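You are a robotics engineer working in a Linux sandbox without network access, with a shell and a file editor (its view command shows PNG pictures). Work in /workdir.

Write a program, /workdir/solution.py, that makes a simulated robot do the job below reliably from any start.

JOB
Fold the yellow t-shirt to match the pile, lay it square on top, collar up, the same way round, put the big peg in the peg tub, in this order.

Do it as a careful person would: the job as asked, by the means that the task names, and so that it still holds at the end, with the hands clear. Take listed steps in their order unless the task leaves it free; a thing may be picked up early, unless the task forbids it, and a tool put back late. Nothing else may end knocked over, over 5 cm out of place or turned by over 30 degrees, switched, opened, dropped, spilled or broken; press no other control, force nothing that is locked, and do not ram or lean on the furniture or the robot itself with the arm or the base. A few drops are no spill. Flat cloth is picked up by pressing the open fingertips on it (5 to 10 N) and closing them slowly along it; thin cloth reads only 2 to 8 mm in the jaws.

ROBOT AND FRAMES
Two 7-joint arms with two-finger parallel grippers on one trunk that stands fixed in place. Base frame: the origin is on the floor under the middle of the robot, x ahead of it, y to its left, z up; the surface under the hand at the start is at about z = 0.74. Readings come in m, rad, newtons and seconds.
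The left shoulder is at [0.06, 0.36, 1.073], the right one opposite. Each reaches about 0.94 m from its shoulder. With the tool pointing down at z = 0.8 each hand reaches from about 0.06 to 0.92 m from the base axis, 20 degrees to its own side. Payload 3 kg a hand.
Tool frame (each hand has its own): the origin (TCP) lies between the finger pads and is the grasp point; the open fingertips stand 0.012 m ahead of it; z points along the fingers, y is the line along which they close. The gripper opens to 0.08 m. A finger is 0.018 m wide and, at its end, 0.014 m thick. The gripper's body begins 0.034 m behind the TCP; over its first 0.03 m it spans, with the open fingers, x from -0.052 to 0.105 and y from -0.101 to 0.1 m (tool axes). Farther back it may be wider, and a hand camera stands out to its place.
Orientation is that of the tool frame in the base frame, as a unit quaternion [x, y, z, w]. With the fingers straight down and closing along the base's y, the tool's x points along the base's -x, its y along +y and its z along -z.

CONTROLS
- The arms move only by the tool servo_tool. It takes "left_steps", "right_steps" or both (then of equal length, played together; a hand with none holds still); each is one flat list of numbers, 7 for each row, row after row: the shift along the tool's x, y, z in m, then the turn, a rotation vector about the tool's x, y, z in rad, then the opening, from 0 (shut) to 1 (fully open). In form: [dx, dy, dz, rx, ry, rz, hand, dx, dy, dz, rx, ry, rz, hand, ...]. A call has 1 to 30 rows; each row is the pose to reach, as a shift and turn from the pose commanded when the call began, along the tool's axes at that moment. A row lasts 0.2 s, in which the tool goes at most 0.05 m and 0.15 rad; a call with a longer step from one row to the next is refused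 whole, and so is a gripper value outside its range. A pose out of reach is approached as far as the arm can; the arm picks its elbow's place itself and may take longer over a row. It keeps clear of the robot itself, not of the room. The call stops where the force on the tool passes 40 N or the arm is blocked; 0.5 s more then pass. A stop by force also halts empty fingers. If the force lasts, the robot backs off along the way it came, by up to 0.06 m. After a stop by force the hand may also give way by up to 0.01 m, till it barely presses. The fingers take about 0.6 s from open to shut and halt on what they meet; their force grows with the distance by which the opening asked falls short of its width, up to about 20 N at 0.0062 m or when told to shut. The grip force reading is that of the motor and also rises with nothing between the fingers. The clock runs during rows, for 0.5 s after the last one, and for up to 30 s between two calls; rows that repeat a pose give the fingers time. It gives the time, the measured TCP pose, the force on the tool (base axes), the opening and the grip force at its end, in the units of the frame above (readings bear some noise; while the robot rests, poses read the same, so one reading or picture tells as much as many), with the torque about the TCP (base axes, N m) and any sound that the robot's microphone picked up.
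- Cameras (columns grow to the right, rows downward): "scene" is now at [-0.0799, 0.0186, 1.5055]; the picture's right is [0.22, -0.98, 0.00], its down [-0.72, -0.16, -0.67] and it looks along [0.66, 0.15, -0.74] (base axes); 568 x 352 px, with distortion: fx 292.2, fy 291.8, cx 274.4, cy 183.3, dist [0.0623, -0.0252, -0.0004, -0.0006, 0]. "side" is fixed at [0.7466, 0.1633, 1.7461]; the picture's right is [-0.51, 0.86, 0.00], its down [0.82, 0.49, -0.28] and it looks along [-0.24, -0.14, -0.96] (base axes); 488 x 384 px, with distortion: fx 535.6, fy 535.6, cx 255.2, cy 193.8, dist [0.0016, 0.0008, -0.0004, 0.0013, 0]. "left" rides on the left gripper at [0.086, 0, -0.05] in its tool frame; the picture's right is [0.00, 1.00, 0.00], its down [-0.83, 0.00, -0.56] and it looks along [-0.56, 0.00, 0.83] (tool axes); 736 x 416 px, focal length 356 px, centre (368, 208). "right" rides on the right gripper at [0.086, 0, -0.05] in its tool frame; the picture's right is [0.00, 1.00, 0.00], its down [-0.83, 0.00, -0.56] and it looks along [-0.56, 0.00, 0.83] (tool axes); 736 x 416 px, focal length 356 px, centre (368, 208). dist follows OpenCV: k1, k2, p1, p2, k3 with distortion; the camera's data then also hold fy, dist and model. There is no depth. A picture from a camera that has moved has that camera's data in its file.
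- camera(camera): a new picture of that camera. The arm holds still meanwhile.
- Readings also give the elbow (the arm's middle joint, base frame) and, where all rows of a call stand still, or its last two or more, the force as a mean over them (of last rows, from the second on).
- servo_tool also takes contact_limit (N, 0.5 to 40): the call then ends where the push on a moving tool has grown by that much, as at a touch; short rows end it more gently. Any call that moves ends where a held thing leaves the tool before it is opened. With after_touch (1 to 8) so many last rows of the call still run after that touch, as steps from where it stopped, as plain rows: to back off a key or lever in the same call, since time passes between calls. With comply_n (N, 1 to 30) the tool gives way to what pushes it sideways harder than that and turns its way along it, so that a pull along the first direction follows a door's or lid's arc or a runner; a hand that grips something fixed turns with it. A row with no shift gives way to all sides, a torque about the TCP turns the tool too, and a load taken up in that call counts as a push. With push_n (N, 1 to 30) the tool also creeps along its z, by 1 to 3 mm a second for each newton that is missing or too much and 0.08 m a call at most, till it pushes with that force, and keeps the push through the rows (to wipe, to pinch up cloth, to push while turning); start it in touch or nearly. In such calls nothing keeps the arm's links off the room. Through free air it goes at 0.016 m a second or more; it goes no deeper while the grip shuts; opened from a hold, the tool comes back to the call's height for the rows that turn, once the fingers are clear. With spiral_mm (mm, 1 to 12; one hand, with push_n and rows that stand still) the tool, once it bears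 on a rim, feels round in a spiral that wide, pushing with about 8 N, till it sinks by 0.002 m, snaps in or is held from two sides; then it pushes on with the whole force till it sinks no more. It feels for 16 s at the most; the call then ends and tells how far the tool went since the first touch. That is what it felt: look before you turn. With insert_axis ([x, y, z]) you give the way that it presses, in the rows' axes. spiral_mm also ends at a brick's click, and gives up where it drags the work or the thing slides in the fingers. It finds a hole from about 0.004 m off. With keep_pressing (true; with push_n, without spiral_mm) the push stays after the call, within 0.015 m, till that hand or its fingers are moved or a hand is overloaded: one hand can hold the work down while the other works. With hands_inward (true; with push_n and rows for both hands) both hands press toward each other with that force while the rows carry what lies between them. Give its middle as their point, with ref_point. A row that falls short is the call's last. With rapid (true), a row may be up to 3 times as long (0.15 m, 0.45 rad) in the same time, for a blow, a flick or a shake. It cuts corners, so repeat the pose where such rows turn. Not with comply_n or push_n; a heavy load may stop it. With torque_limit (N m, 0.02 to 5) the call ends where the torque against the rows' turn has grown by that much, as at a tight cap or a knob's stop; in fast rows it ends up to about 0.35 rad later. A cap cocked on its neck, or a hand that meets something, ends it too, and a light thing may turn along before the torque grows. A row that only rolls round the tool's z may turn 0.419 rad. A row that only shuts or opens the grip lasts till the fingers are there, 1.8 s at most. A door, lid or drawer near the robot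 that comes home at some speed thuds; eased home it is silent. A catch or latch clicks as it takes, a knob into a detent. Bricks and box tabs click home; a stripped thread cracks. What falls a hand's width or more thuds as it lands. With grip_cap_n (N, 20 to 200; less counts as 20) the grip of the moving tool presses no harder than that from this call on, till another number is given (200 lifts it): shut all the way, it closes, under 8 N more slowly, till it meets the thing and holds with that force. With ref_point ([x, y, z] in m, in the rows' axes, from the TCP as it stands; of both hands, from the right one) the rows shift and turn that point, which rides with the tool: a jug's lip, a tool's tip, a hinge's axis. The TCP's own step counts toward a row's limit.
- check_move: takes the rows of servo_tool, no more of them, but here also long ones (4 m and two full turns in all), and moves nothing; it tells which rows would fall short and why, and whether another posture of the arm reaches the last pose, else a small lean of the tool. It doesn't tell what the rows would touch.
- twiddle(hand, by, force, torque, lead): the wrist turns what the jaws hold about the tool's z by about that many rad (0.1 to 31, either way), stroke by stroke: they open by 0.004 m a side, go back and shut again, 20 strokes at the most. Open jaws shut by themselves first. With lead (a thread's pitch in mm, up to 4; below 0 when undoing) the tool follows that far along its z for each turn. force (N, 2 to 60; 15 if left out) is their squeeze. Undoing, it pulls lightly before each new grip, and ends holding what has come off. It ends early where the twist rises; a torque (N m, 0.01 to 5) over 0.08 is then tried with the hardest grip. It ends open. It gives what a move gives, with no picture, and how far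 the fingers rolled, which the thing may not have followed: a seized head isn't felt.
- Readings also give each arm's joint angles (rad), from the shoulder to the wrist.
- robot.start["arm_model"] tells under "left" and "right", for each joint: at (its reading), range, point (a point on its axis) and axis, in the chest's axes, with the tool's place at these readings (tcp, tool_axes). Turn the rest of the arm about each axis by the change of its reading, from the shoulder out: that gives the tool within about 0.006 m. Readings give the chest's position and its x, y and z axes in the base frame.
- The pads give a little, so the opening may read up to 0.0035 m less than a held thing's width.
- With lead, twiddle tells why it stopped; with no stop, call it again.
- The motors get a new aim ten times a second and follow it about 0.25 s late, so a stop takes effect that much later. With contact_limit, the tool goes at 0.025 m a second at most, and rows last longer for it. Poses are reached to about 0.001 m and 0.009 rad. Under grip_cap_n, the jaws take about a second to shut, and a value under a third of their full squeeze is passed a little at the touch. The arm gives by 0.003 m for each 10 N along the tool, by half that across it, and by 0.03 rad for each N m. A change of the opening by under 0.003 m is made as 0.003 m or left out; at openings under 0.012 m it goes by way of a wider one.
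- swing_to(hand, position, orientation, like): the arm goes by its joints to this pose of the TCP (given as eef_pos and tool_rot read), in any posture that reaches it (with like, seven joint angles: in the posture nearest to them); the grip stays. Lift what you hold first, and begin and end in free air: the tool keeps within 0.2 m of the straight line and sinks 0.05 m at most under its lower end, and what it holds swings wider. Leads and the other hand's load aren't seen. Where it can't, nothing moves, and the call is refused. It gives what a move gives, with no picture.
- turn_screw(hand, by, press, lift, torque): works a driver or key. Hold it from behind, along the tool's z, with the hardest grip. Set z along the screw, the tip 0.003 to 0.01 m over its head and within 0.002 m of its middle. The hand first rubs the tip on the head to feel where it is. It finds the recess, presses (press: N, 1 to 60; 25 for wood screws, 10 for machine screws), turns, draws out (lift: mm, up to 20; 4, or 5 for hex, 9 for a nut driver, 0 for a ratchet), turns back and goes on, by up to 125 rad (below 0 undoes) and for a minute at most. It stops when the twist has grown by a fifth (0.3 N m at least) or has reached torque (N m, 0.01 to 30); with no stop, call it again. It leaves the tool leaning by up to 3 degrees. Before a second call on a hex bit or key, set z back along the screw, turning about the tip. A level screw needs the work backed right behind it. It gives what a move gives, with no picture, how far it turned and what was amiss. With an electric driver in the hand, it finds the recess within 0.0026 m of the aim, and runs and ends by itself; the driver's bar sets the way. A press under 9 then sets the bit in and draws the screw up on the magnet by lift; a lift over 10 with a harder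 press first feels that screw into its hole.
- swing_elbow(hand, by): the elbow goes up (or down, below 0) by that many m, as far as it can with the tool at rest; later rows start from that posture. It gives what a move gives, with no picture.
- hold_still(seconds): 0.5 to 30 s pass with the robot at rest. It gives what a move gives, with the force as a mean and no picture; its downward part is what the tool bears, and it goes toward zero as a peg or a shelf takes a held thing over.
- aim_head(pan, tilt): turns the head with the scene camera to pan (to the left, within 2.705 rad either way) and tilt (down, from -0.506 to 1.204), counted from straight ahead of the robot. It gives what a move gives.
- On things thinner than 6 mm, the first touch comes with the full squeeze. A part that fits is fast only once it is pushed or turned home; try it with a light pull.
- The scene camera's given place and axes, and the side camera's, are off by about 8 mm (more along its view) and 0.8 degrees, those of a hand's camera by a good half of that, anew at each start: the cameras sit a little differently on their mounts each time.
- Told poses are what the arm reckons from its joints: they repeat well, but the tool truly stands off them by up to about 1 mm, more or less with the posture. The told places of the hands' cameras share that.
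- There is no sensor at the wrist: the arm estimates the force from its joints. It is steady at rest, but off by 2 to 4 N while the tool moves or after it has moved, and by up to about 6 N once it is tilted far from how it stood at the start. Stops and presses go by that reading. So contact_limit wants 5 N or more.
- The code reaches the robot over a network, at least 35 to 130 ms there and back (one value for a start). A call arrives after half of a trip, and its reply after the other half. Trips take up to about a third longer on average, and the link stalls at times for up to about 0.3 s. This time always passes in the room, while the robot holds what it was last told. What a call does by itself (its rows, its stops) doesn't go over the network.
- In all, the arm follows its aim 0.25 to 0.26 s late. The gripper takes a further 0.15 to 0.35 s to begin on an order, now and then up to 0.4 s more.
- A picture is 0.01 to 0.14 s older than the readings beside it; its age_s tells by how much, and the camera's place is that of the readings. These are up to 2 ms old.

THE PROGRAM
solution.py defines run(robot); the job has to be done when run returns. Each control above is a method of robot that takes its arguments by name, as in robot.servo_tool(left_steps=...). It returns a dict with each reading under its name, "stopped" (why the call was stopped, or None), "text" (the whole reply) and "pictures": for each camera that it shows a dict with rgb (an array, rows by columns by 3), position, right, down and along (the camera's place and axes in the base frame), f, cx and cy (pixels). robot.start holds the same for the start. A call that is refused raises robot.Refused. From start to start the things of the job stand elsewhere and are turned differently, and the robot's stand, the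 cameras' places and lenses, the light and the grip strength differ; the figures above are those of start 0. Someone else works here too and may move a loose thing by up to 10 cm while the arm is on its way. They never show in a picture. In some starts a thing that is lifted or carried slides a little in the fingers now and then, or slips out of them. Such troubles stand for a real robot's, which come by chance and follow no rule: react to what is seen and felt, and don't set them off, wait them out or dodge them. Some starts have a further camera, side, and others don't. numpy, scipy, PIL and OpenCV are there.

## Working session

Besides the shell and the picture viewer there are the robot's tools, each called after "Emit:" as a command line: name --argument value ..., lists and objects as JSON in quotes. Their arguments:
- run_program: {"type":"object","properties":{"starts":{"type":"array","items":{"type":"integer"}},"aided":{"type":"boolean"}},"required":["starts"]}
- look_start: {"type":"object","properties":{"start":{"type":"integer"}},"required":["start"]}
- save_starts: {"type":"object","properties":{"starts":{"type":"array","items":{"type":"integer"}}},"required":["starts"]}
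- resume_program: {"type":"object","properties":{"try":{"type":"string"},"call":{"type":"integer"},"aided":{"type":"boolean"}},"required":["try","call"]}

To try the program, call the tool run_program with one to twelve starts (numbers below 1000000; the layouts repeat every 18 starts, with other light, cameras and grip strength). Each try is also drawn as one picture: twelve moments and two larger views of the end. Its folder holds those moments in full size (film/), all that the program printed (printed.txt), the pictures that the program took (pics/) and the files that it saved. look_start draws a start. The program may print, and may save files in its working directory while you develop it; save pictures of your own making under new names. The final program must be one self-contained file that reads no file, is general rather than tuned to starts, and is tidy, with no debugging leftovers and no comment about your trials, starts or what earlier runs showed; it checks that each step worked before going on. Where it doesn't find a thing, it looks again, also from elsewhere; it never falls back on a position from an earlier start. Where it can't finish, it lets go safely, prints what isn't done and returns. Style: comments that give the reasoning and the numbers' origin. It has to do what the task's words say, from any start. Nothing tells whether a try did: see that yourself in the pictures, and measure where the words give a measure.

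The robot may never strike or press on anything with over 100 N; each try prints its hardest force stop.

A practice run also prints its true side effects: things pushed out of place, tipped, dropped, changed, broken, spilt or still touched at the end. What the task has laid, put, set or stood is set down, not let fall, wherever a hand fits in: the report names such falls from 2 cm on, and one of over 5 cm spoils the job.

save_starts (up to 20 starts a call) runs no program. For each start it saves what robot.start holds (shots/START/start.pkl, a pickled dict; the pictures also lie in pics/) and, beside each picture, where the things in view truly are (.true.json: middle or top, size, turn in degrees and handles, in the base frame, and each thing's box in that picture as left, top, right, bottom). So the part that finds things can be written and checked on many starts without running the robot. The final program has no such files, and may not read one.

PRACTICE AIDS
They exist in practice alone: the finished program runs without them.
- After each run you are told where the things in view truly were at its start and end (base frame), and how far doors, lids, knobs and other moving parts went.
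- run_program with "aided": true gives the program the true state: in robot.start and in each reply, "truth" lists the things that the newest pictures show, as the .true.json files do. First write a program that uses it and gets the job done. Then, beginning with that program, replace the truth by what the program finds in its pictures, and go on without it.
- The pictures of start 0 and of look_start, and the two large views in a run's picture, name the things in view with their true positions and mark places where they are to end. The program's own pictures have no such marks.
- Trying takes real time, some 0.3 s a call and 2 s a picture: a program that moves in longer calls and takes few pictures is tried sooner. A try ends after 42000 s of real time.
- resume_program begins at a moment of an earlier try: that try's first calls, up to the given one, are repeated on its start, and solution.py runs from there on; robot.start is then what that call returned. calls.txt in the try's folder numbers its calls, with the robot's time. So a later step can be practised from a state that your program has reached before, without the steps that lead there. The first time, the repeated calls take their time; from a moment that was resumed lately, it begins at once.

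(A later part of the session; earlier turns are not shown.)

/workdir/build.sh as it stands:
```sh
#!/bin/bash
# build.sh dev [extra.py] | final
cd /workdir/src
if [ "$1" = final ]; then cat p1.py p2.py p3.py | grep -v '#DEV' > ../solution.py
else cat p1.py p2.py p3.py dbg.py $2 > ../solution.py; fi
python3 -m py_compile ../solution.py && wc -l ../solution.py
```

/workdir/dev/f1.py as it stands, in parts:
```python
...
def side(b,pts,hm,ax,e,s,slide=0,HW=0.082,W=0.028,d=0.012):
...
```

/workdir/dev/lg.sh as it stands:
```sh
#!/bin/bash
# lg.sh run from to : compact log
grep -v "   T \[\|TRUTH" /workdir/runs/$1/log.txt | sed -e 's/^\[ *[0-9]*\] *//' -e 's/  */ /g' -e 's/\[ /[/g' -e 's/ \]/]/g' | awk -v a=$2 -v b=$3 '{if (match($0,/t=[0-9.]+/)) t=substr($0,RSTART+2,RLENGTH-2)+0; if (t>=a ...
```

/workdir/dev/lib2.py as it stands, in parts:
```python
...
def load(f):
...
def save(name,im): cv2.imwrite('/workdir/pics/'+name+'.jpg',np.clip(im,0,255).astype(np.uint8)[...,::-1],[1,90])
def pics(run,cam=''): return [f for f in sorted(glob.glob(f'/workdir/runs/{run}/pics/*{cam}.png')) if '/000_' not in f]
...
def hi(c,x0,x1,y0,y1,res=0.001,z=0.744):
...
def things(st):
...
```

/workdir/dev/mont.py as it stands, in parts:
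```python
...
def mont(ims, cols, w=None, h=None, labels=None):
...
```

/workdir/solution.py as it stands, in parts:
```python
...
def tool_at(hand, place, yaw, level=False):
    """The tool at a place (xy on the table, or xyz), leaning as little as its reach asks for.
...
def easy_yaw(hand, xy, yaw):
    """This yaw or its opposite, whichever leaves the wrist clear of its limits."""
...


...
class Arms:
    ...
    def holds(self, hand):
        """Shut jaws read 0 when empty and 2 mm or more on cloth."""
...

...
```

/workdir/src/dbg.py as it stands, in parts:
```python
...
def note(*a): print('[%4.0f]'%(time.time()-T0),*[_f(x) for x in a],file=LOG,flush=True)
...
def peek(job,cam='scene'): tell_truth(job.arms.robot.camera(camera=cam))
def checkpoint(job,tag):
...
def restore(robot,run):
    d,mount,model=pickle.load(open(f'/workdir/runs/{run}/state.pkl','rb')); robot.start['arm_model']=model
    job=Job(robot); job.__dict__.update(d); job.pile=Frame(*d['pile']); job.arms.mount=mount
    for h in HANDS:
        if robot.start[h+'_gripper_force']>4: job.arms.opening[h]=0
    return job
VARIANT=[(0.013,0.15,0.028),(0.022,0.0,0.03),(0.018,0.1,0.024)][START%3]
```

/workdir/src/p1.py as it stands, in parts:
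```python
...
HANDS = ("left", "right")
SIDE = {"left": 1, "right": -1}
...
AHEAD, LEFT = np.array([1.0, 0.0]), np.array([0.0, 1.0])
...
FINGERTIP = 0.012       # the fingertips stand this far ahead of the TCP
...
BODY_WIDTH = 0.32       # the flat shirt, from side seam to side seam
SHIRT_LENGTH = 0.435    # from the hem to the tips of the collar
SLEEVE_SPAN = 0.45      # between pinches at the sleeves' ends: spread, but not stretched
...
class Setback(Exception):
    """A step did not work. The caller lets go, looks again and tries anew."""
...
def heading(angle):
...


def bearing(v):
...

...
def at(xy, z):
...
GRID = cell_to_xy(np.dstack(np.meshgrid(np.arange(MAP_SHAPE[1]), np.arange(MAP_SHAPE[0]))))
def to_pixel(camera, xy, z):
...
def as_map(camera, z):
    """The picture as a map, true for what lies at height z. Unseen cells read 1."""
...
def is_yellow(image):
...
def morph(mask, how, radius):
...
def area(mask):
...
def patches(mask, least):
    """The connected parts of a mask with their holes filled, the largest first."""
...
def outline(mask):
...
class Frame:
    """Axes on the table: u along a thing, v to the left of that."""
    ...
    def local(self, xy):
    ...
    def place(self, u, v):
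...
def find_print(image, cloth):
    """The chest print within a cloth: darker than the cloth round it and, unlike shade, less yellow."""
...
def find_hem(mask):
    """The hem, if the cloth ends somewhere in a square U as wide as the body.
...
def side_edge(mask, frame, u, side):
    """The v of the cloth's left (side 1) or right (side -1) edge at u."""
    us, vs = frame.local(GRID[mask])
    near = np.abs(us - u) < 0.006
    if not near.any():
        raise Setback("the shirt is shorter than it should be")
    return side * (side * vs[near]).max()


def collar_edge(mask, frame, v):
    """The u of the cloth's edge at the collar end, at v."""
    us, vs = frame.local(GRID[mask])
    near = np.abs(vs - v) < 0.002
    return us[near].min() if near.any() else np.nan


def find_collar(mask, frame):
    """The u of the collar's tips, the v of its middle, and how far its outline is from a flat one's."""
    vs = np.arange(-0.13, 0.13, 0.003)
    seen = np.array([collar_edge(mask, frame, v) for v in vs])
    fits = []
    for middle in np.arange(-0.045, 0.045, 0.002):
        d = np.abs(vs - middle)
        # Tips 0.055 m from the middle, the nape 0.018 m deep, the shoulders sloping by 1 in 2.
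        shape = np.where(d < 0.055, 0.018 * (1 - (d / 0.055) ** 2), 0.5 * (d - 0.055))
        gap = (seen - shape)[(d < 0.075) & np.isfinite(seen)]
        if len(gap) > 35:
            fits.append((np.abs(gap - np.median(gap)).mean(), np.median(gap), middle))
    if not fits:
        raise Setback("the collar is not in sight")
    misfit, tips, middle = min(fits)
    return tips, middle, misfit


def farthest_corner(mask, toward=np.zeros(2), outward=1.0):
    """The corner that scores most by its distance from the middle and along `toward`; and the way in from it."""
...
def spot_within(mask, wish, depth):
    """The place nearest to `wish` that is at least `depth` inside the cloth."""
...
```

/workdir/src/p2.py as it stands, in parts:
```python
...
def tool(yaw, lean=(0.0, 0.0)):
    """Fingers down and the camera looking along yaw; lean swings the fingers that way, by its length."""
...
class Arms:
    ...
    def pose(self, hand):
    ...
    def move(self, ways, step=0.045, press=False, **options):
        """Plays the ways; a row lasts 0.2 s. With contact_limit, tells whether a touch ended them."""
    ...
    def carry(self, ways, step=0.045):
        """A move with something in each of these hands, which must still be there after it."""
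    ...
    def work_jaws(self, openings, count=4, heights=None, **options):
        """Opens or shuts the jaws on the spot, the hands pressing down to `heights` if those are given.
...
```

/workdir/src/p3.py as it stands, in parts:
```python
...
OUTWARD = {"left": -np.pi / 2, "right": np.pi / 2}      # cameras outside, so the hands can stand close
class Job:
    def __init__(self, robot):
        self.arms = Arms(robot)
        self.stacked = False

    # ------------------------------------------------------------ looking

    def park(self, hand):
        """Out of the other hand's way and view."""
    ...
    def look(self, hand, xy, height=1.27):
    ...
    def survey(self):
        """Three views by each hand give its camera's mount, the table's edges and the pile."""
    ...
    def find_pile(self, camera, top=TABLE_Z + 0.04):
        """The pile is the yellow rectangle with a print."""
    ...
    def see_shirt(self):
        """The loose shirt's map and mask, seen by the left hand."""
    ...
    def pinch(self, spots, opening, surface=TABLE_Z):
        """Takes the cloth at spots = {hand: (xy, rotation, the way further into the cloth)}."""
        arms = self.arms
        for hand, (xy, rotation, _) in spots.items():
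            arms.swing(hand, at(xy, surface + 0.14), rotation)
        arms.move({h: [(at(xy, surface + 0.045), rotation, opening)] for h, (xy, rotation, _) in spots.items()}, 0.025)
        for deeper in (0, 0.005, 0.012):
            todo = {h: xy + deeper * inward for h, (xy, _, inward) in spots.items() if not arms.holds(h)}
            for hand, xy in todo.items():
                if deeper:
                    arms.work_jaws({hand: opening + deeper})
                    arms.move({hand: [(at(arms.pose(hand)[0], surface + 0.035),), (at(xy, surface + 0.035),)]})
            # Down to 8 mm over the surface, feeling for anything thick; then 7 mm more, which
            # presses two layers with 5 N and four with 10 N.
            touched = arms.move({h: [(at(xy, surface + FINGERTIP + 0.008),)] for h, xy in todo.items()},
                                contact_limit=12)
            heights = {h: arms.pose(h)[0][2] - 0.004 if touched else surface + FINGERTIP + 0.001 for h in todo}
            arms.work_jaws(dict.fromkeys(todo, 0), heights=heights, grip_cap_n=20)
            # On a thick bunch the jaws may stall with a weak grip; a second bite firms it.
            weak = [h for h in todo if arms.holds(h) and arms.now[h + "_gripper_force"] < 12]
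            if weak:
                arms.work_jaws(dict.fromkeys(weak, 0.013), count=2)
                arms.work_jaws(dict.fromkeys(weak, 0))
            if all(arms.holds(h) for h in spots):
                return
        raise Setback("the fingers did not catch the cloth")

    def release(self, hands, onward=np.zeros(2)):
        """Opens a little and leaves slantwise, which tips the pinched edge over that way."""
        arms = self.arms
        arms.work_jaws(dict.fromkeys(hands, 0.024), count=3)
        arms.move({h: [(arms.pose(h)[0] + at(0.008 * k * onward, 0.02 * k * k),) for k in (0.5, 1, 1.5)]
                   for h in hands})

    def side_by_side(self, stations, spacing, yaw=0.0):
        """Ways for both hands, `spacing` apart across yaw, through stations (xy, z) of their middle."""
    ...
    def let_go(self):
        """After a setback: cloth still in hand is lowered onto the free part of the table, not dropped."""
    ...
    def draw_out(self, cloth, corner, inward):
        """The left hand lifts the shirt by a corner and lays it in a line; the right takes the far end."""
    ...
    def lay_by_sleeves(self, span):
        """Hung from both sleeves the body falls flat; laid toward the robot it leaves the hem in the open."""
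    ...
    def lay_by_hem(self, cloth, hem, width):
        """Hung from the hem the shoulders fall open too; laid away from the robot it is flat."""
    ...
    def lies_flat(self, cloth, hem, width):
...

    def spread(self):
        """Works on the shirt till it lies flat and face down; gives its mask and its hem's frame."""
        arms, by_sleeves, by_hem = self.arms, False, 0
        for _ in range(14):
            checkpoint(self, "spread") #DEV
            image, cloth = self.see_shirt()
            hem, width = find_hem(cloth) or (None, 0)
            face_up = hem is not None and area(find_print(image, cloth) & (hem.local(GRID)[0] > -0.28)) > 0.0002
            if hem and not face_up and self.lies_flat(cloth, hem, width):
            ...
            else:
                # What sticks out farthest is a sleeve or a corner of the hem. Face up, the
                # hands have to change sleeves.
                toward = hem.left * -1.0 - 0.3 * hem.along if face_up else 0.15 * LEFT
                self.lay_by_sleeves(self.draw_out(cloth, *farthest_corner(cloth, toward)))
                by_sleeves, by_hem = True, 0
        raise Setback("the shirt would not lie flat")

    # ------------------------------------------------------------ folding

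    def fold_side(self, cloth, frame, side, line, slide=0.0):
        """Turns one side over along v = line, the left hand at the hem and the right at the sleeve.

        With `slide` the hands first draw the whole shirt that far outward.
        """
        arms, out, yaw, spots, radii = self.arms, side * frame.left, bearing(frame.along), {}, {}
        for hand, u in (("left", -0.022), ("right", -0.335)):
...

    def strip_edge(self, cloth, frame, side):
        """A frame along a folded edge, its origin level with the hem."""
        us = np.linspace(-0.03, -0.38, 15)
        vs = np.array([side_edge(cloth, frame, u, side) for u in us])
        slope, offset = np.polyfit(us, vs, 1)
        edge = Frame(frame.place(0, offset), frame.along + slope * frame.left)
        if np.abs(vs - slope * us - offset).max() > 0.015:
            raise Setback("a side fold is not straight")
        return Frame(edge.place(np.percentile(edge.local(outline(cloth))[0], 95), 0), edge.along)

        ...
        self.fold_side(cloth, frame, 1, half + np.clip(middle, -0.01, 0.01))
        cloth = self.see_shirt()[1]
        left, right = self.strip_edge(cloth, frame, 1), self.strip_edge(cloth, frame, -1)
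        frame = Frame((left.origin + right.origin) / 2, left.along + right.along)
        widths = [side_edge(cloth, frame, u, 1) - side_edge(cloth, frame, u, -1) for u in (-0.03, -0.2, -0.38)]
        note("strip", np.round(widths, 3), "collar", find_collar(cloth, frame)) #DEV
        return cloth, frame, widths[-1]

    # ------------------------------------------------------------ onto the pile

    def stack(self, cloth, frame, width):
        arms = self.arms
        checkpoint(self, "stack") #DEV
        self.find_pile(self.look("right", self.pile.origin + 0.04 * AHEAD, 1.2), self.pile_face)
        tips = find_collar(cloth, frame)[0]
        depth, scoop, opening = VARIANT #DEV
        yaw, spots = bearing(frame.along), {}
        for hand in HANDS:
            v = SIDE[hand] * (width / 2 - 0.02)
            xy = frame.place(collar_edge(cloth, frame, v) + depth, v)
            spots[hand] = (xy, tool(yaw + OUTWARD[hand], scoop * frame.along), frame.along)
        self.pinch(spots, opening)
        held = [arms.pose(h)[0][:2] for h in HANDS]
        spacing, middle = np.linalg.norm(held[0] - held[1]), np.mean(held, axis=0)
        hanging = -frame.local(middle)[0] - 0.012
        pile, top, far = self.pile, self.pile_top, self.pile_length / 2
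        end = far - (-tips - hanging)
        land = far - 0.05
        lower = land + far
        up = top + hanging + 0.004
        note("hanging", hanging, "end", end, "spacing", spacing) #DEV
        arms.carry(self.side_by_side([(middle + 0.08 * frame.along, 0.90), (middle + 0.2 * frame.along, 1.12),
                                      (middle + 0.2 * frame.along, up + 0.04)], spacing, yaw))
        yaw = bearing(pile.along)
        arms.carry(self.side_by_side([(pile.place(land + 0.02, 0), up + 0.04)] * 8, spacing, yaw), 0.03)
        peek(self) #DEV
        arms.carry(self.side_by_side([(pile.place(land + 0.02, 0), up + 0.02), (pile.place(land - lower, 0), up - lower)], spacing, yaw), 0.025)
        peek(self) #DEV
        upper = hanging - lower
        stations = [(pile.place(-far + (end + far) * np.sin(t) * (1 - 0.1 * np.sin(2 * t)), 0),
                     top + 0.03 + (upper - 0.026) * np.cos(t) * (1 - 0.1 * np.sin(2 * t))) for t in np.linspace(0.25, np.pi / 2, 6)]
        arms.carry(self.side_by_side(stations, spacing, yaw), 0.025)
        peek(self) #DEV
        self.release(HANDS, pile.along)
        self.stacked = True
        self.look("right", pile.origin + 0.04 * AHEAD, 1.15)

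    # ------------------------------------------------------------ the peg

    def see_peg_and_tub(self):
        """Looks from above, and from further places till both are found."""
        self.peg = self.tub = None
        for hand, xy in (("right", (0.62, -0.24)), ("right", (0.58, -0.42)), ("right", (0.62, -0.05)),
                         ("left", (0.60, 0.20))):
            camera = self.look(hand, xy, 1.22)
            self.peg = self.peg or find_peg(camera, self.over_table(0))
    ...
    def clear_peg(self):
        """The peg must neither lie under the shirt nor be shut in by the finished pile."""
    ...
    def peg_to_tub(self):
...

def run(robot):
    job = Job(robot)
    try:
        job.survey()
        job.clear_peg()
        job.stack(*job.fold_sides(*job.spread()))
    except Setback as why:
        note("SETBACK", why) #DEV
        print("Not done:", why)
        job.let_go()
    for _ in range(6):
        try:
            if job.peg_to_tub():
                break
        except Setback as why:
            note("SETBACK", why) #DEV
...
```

View /workdir/pics/a.jpg

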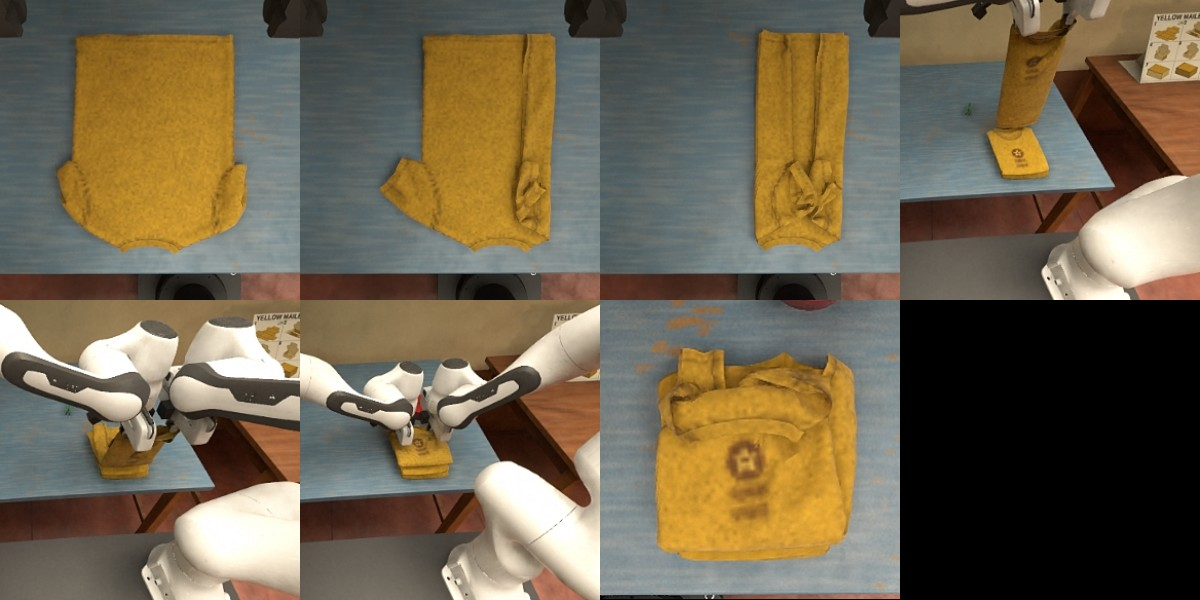

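```bash
cd /workdir; python3 - <<'E'
s=open('src/p3.py').read()
old=s[s.index("    def stack(self"):s.index("    # ------------------------------------------------------------ the peg")]
new='''    def stack(self, cloth, frame, width):
        arms = self.arms
        checkpoint(self, "stack") #DEV
        self.find_pile(self.look("right", self.pile.origin + 0.04 * AHEAD, 1.2), self.pile_face)
        tips, collar, _ = find_collar(cloth, frame)
        # Both pinches lie level with each other, or the strip would hang askew.
        shift, spacing, yaw = np.clip(collar, -0.01, 0.01) / 2, np.clip(width - 0.045, 0.125, 0.15), bearing(frame.along)
        u = np.mean([collar_edge(cloth, frame, shift + s * spacing / 2) for s in (1, -1)]) + V["depth"]
        self.pinch({h: (frame.place(u, shift + SIDE[h] * spacing / 2), tool(yaw + OUTWARD[h], V["scoop"] * frame.along), frame.along)
                    for h in HANDS}, V["opening"])
        middle = np.mean([arms.pose(h)[0][:2] for h in HANDS], axis=0)
        hanging = -frame.local(middle)[0] - V["opening"] / 2
        pile, top, far = self.pile, self.pile_top, self.pile_length / 2
        end = far - (-tips - hanging)
        land = far - V["land"]
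        lower = land + far + 0.015
        up = top + hanging + 0.004
        note("hanging", hanging, "end", end, "spacing", spacing, "shift", shift) #DEV
        arms.carry(self.side_by_side([(middle + 0.08 * frame.along, 0.90), (middle + 0.2 * frame.along, 1.12),
                                      (middle + 0.2 * frame.along, up + 0.04)], spacing, yaw))
        yaw = bearing(pile.along)
        arms.carry(self.side_by_side([(pile.place(land + 0.02, shift), up + 0.04)] * 8, spacing, yaw), 0.03)
        peek(self) #DEV
        arms.carry(self.side_by_side([(pile.place(land + 0.02, shift), up + 0.02),
                                      (pile.place(land - lower, shift), up - lower)], spacing, yaw), 0.025)
        peek(self) #DEV
        upper, turn = hanging - lower, land - lower
        stations = [(pile.place(turn + (end - turn) * np.sin(t) * (1 - 0.1 * np.sin(2 * t)), shift),
                     top + V["z"] + (upper - 0.026) * np.cos(t) * (1 - 0.1 * np.sin(2 * t))) for t in np.linspace(0.25, np.pi / 2, 6)]
        arms.carry(self.side_by_side(stations, spacing, yaw), 0.025)
        peek(self) #DEV
        arms.work_jaws(dict.fromkeys(HANDS, V["open"]), count=3)
        peek(self) #DEV
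        arms.move(self.side_by_side([(pile.place(end + V["sweep"], shift), top + V["z"]),
                                     (pile.place(end + V["sweep"] + 0.02, shift), top + 0.07)], spacing, yaw), 0.012)
        self.stacked = True
        self.look("right", pile.origin + 0.04 * AHEAD, 1.15)

'''
s=s.replace(old,new)
open('src/p3.py','w').write(s)
s=open('src/dbg.py').read()
s=s[:s.index("VARIANT=")]+'V=dict(depth=0.012,scoop=0.0,opening=0.028,land=0.065,z=0.03,open=0.024,sweep=0.05)\n'
open('src/dbg.py','w').write(s)
open('src/x_stack.py','w').write('''
def run(robot):
    job = restore(robot,'021_start181')
    try:
        cloth = job.see_shirt()[1]
        frame = Frame((0.782,0.09),AHEAD)
        left, right = job.strip_edge(cloth, frame, 1), job.strip_edge(cloth, frame, -1)
        frame = Frame((left.origin + right.origin) / 2, left.along + right.along)
        job.stack(cloth, frame, side_edge(cloth, frame, -0.38, 1) - side_edge(cloth, frame, -0.38, -1))
    except Setback as why:
        note("SETBACK", why)
''')
E
cat > dev/st.py <<'E'
exec(open('/workdir/dev/lib2.py').read())
ims=[]
for run in sys.argv[1:]:
    T=things(int(run.split('start')[1]))['folded yellow t-shirt']; p=T['c']
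    os.system(f"/workdir/dev/lg.sh {run} 0 900 | grep 'hanging\\|SETB'; grep TRUTH /workdir/runs/{run}/log.txt | tail -5 | cut -c14-")
    for f in pics(run,'scene')[-3:]:
        c=load(f); q=to_pixel(c,p[:2],0.82).astype(int); im=cv2.copyMakeBorder(c['rgb'],90,90,90,90,0)
        ims.append(cv2.resize(im[q[1]+15:q[1]+165,q[0]+15:q[0]+165],(300,300),interpolation=cv2.INTER_CUBIC))
    c=load(pics(run,'right')[-1]); im=hi(c,p[0]-0.15,p[0]+0.15,p[1]-0.15,p[1]+0.15,0.001,0.795)
    fr=Frame(p[:2],heading(np.radians(T['yaw']+90)))
    cv2.polylines(im,[np.array([((p[:2]+0.15-fr.place(a*.1145,b*.0945))/0.001)[::-1] for a,b in((1,1),(1,-1),(-1,-1),(-1,1))]).astype(int)],True,(255,255,255),1)
    ims.append(im)
save('a',mont(ims,4,300,300))
E
./build.sh dev x_stack.py; grep -n "^12[0-4] " runs/021_start181/calls.txt; tail -3 runs/021_start181/calls.txt; grep camera runs/021_start181/calls.txt | tail -9
```

```text
1125 ../solution.py
115 262.4 s swing_to
116 266.2 s swing_to
117 266.3 s camera
42 94.6 s camera
59 135.0 s camera
73 167.9 s camera
95 219.5 s camera
99 227.6 s camera
107 247.2 s camera
109 250.4 s camera
111 254.5 s camera
117 266.3 s camera
```

Emit:
resume_program --try "021_start181" --call 94 --aided true

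```text
start 181: the program ran to its end; ended at 284 s after 33 calls; force stops 0; side effects: none; picture: runs/022_start181/film.png
truly, at the start (base frame, m): yellow t-shirt middle [0.578, 0.22, 0.762], its own corners (two of the hem, then the upper outer ends) [[0.542, 0.178, 0.743], [0.579, 0.227, 0.742], [0.634, 0.178, 0.741], [0.49, 0.306, 0.741]], the middle of its top edge [0.605, 0.272, 0.742], 22% lying open; big peg middle [0.707, -0.155, 0.748], turned -16.0 degrees; peg tub top [0.68, -0.37, 0.744], turned -90.0 degrees; folded yellow t-shirt middle [0.459, -0.298, 0.771], turned -87.0 degrees; peg tub middle [0.68, -0.37, 0.765], turned -90.0 degrees; folded yellow t-shirt middle [0.46, -0.305, 0.75], turned -89.0 degrees
truly, at the end (base frame, m): yellow t-shirt middle [0.456, -0.297, 0.795], its own corners (two of the hem, then the upper outer ends) [[0.534, -0.282, 0.789], [0.542, -0.332, 0.787], [0.475, -0.334, 0.794], [0.463, -0.255, 0.791]], the middle of its top edge [0.575, -0.291, 0.79], 27% lying open; big peg middle [0.707, -0.155, 0.748], turned -16.0 degrees; peg tub top [0.68, -0.37, 0.744], turned -90.0 degrees; folded yellow t-shirt middle [0.459, -0.298, 0.771], turned -87.0 degrees; folded yellow t-shirt middle [0.46, -0.305, 0.75], turned -89.0 degrees; peg tub middle [0.68, -0.37, 0.765], turned -90.0 degrees
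```

```bash
cd /workdir; python3 dev/st.py 022_start181; dev/lg.sh 022_start181 228 262 200 | sed 's/q\[[^]]*\]//g'
```

```text
hanging 0.3955 end 0.0653 spacing 0.1294 shift 0.0050
[[[.532 -.288 .817] [.532 -.326 .81] [.547 -.355 1.104] [.551 -.244 1.093]] [.494 -.282 1.215] .09 1.223 'C' [[.589 -.266 1.078] [.511 -.216 1.209] [.475 -.334 1.221] [.548 -.372 1.093]]]
[[[.535 -.281 .796] [.536 -.338 .789] [.368 -.363 .895] [.357 -.247 .877]] [.307 -.292 .995] .27 1.011 'C' [[.531 -.379 .792] [.532 -.204 .79] [.315 -.231 .998] [.313 -.374 .997]]]
[[[.535 -.282 .793] [.544 -.332 .787] [.476 -.335 .793] [.463 -.254 .791]] [.496 -.285 .814] .23 .819 'C' [[.54 -.376 .785] [.532 -.206 .789] [.348 -.218 .799] [.365 -.391 .795]]]
[[[.535 -.282 .794] [.541 -.333 .791] [.474 -.333 .791] [.462 -.255 .79]] [.491 -.286 .816] .23 .82 'C' [[.533 -.377 .788] [.532 -.207 .79] [.347 -.218 .797] [.364 -.391 .796]]]
[[[.534 -.282 .789] [.542 -.332 .787] [.475 -.334 .794] [.463 -.255 .791]] [.575 -.291 .79] .27 .821 'C' [[.57 -.371 .797] [.573 -.218 .792] [.348 -.218 .798] [.365 -.391 .795]]]
swing t=229.0 l [0.372 0.174 0.88] F[0 2 -1] o80.0 g0 | r [0.496 -0.3 1.2] F[1 -1 2] o80.0 g0 | 
swing t=231.6 l [0.372 0.174 0.88] F[0 2 -1] o80.0 g0 | r [0.368 0.045 0.88] F[0 0 2] o80.0 g0 | 
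move t=233.3 l [0.372 0.174 0.785] F[-1 0 1] o45.6 g0 | r [0.368 0.045 0.785] F[1 -1 1] o50.0 g0 | 
move t=235.4 l [0.373 0.175 0.76] F[0 1 0] o27.6 g0 | r [0.368 0.045 0.76] F[1 0 1] o27.0 g0 | 
move t=237.1 l [0.375 0.173 0.756] F[1 1 9] o5.2 g6 | r [0.369 0.045 0.756] F[3 1 8] o1.8 g14 | 
move t=239.7 l [0.374 0.173 0.756] F[0 -1 8] o13.0 g0 | r [0.369 0.045 0.756] F[1 0 8] o0.0 g27 | 
move t=242.1 l [0.374 0.174 0.756] F[2 2 9] o0.0 g27 | r [0.369 0.045 0.756] F[1 0 8] o0.0 g28 | 
move t=245.2 l [0.374 0.174 0.756] F[0 2 8] o33.0 g0 | r [0.369 0.045 0.756] F[0 0 8] o0.0 g27 | 
move t=246.2 l [0.377 0.173 0.775] F[0 2 0] o33.0 g0 | r [0.369 0.045 0.756] F[0 -1 9] o0.0 g28 | 
move t=249.2 l [0.377 0.173 0.776] F[0 2 0] o33.0 g0 | r [0.369 0.045 0.756] F[0 0 7] o33.0 g0 | 
move t=250.2 l [0.377 0.173 0.775] F[0 1 0] o33.0 g0 | r [0.373 0.045 0.775] F[0 -1 0] o33.0 g0 | 
move t=251.4 l [0.378 0.174 0.76] F[0 0 1] o33.0 g0 | r [0.373 0.044 0.76] F[0 -1 1] o33.0 g0 | 
move t=253.7 l [0.378 0.174 0.756] F[-1 0 10] o3.2 g33 | r [0.374 0.045 0.756] F[1 0 7] o1.8 g35 | 
hanging 0.3955 end 0.0653 spacing 0.1294 shift 0.0050
move t=258.5 l [0.579 0.168 1.221] F[2 2 -1] o3.2 g22 | r [0.572 0.036 1.222] F[1 -1 -1] o2.0 g21 | 
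```

View /workdir/pics/a.jpg

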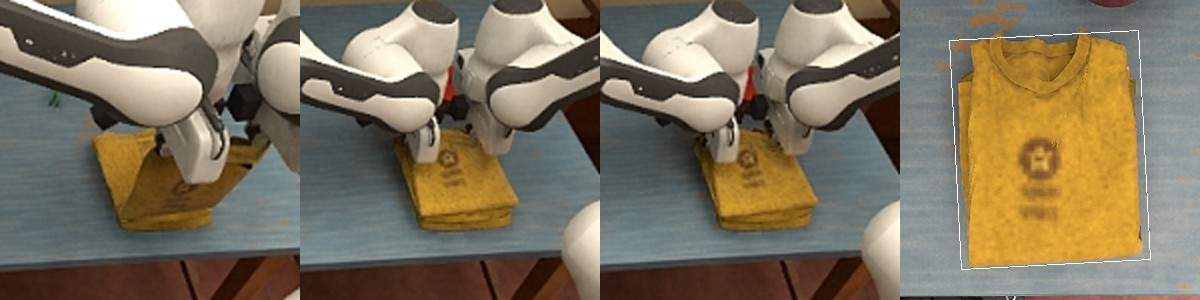

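```bash
cd /workdir; python3 - <<'E'
s=open('src/p3.py').read()
# pinch with test lift
old=s[s.index("        for deeper in (0, 0.005, 0.012):"):s.index("    def release(self")]
new='''        for deeper in (0, 0.005, 0.012):
            todo = {h: xy + deeper * inward for h, (xy, _, inward) in spots.items() if not arms.holds(h)}
            if deeper:
                arms.work_jaws(dict.fromkeys(todo, opening + deeper))
                arms.move({h: [(at(arms.pose(h)[0], surface + 0.035),), (at(xy, surface + 0.035),)] for h, xy in todo.items()})
            # Down to 8 mm over the surface, feeling for anything thick; then 7 mm more, which
            # presses two layers with 5 N and four with 10 N.
            touched = arms.move({h: [(at(xy, surface + FINGERTIP + 0.008),)] for h, xy in todo.items()},
                                contact_limit=12)
            heights = {h: arms.pose(h)[0][2] - 0.004 if touched else surface + FINGERTIP + 0.001 for h in todo}
            arms.work_jaws(dict.fromkeys(todo, 0), heights=heights, grip_cap_n=20)
            # On a thick bunch the jaws may stall with a weak grip; a second bite firms it.
            weak = [h for h in todo if arms.holds(h) and arms.now[h + "_gripper_force"] < 12]
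            if weak:
                arms.work_jaws(dict.fromkeys(weak, 0.013), count=2)
                arms.work_jaws(dict.fromkeys(weak, 0))
            # A poor bite shows on lifting by 1 cm, which leaves the cloth where it is.
            arms.move({h: [(at(arms.pose(h)[0], heights[h] + 0.012),)] * 2 for h in todo})
            if all(arms.holds(h) for h in spots):
                return
        raise Setback("the fingers did not catch the cloth")

'''
s=s.replace(old,new)
old=s[s.index("    def spread(self):"):s.index("    # ------------------------------------------------------------ folding")]
new='''    def lay_by_apex(self, cloth):
        """If one hand had a corner of the hem, the free sleeve is now the apex of a triangle, on that
        hand's side. That hand takes the apex, the other its sleeve again."""
        corners = {h: farthest_corner(cloth, SIDE[h] * LEFT - 0.5 * AHEAD, 0) for h in HANDS}
        apex = farthest_corner(cloth, AHEAD, 0.5)
        corners[min(HANDS, key=lambda h: abs(corners[h][0][1] - apex[0][1]))] = apex
        spots = {h: spot_within(cloth, xy, 0.012) for h, (xy, _) in corners.items()}
        self.pinch({h: (xy, tool_at(h, xy, easy_yaw(h, xy, bearing(corners[h][1])), True), corners[h][1])
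                    for h, xy in spots.items()}, 0.034)
        self.lay_by_sleeves(min(SLEEVE_SPAN, np.linalg.norm(spots["left"] - spots["right"]) + 0.06))

    def spread_further(self, image, cloth):
        """One step toward a flat shirt, or the first fold if it is flat."""
        hem, width = find_hem(cloth) or (None, 0)
        face_up = hem is not None and area(find_print(image, cloth) & (hem.local(GRID)[0] > -0.28)) > 0.0002
        last, self.last = self.last, None
        if hem and not face_up and self.lies_flat(cloth, hem, width):
            self.fold_right(cloth, hem)
        elif hem and not face_up and hem.along[0] > 0.6 and self.hem_lays < 3:
            self.hem_lays += 1
            self.lay_by_hem(cloth, hem, width)
        elif last == "sleeves" and not hem:
            self.lay_by_apex(cloth)
        else:
            # What sticks out farthest is a sleeve or a corner of the hem. Face up, the
            # hands have to change sleeves.
            toward = hem.left * -1.0 - 0.3 * hem.along if face_up else 0.15 * LEFT
            self.hem_lays = 0
            self.lay_by_sleeves(self.draw_out(cloth, *farthest_corner(cloth, toward)))
            self.last = "sleeves"

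'''
s=s.replace(old,new)
old=s[s.index("    def strip_edge(self"):s.index("    # ------------------------------------------------------------ onto the pile")]
new='''    def fold_right(self, cloth, hem):
        # The right hand reaches the left sleeve only with the shirt's middle at y = 0.12 or less.
        slide = max(hem.place(-0.3, 0)[1] - np.clip(self.pile_edge + 0.17, 0.09, 0.12), 0.03)
        self.folding = Frame(hem.place(0, -slide), hem.along)
        self.fold_side(cloth, hem, -1, -self.half, slide)

    def fold_further(self, cloth):
        """The second fold, or the way onto the pile. False if the shirt is not fit for either."""
        right, left = (folded_edge(cloth, self.folding, side) for side in (-1, 1))
        if right is None:
            return False
        frame = Frame(right.place(0, self.half), right.along)
        widths = np.array([side_edge(cloth, frame, u, 1) + self.half for u in (-0.03, -0.2, -0.38)])
        tips, collar, misfit = find_collar(cloth, frame)
        note("widths", widths, "collar", tips, collar, misfit, "yaw", np.degrees(bearing(frame.along))) #DEV
        if -tips < SHIRT_LENGTH - 0.02:
            return False
        if np.all(np.abs(widths[:2] - self.half - BODY_WIDTH / 2) < 0.025):
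            # An error of the first fold is shared between the width and the collar's place.
            self.fold_side(cloth, frame, 1, self.half + np.clip(collar, -0.01, 0.01))
            return True
        if left is None or np.abs(widths - self.pile_width).max() > 0.022:
            return False
        self.stack(cloth, Frame((left.origin + right.origin) / 2, left.along + right.along), widths[-1])
        return True

'''
s=s.replace(old,new)
s=s.replace('''        self.stacked = False
''','''        self.stacked = False
        self.folding = None     # once folding has begun: where the shirt should lie
        self.last, self.hem_lays = None, 0
        self.half = 0.097 #DEV
''')
old=s[s.index("def run(robot):"):]
new='''def run(robot):
    job = Job(robot)
    job.survey()
    job.clear_peg()
    for _ in range(9):
        try:
            image, cloth = job.see_shirt()
            checkpoint(job, "step") #DEV
            if not (job.folding and job.fold_further(cloth)):
                job.folding = None
                job.spread_further(image, cloth)
        except Setback as why:
            note("SETBACK", why) #DEV
            job.let_go()
        if job.stacked:
            break
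    for _ in range(6):
        try:
            if job.peg_to_tub():
                break
        except Setback as why:
            note("SETBACK", why) #DEV
            job.let_go()
'''
s=s.replace(old,new)
s=s.replace('''        checkpoint(self, "stack") #DEV
''','')
open('src/p3.py','w').write(s)
s=open('src/p1.py').read()
s=s.replace('''def collar_edge(''','''def folded_edge(mask, frame, side):
    """A frame along one side of the shirt with its origin level with the hem, if that side is straight."""
    us = np.linspace(-0.03, -0.38, 15)
    vs = np.array([side_edge(mask, frame, u, side) for u in us])
    slope, offset = np.polyfit(us, vs, 1)
    if np.abs(vs - slope * us - offset).max() > 0.015:
        return None
    edge = Frame(frame.place(0, offset), frame.along + slope * frame.left)
    return Frame(edge.place(np.percentile(edge.local(outline(mask))[0], 95), 0), edge.along)


def collar_edge(''')
open('src/p1.py','w').write(s)
s=open('src/dbg.py').read()
s=s.replace("depth=0.012,scoop=0.0,opening=0.028,land=0.065","depth=0.019,scoop=0.0,opening=0.032,land=0.06")
s=s.replace("job.pile=Frame(*d['pile'])","job.__dict__.update({k:Frame(*v) for k,v in d.items() if isinstance(v,tuple)})")
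open('src/dbg.py','w').write(s)
E
./build.sh dev; python3 -m pyflakes solution.py 2>/dev/null | head; cat > /tmp/a.py <<'E'
exec(open('/workdir/dev/lib2.py').read())
class J(Job):
    def __init__(s): s.half=0.097; s.pile_width=0.185; s.folding=Frame((0.784,0.09),AHEAD)
    def fold_side(s,*a): print('fold',a[2:])
    def stack(s,c,f,w): print('stack',f.origin,f.along,w)
for f in pics('021_start181','left'):
    im=as_map(load(f),0.745); cloth=patches(morph(is_yellow(im),cv2.MORPH_OPEN,0.004)&(GRID[...,1]>-0.1),0.01)[0]
    print(J().fold_further(cloth))
E
python3 /tmp/a.py
```

```text
1128 ../solution.py
    widths [0.30920487 0.32629119 0.31942872] collar -0.43478902889817983 0.04300000000000008 0.010407328522523709 yaw 3.743445317669242
False
    widths [0.26352928 0.25897552 0.26602742] collar -0.434522572416563 -0.006999999999999965 0.0029392178847188056 yaw -2.208885074508788
fold (1, np.float64(0.09000000000000004))
True
    widths [0.18047056 0.178507   0.17207977] collar -0.43594562224590294 -0.004999999999999963 0.003030809388908536 yaw -2.6827542628756618
stack [0.7821173  0.09391672] [ 0.99947483 -0.0324048 ] 0.1720797665410241
True
```

```bash
cd /workdir; python3 - <<'E'
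s=open('src/p1.py').read()
s=s.replace('''    if not near.any():
        raise Setback("the shirt is shorter than it should be")
    return side * (side * vs[near]).max()
''','''    return side * (side * vs[near]).max() if near.any() else 0.0
''')
s=s.replace('''"""The v of the cloth's left (side 1) or right (side -1) edge at u."""''','''"""The v of the cloth's left (side 1) or right (side -1) edge at u; 0 where there is no cloth."""''')
s=s.replace('''    if not fits:
        raise Setback("the collar is not in sight")
    misfit, tips, middle = min(fits)
''','''    misfit, tips, middle = min(fits, default=(np.inf, 0.0, 0.0))
''')
open('src/p1.py','w').write(s)
E
./build.sh dev; python3 -c "print([540+k for k in (0,1,2,3,5,6,9,10,11,14,15,17)])"
```

```text
1124 ../solution.py
[540, 541, 542, 543, 545, 546, 549, 550, 551, 554, 555, 557]
```

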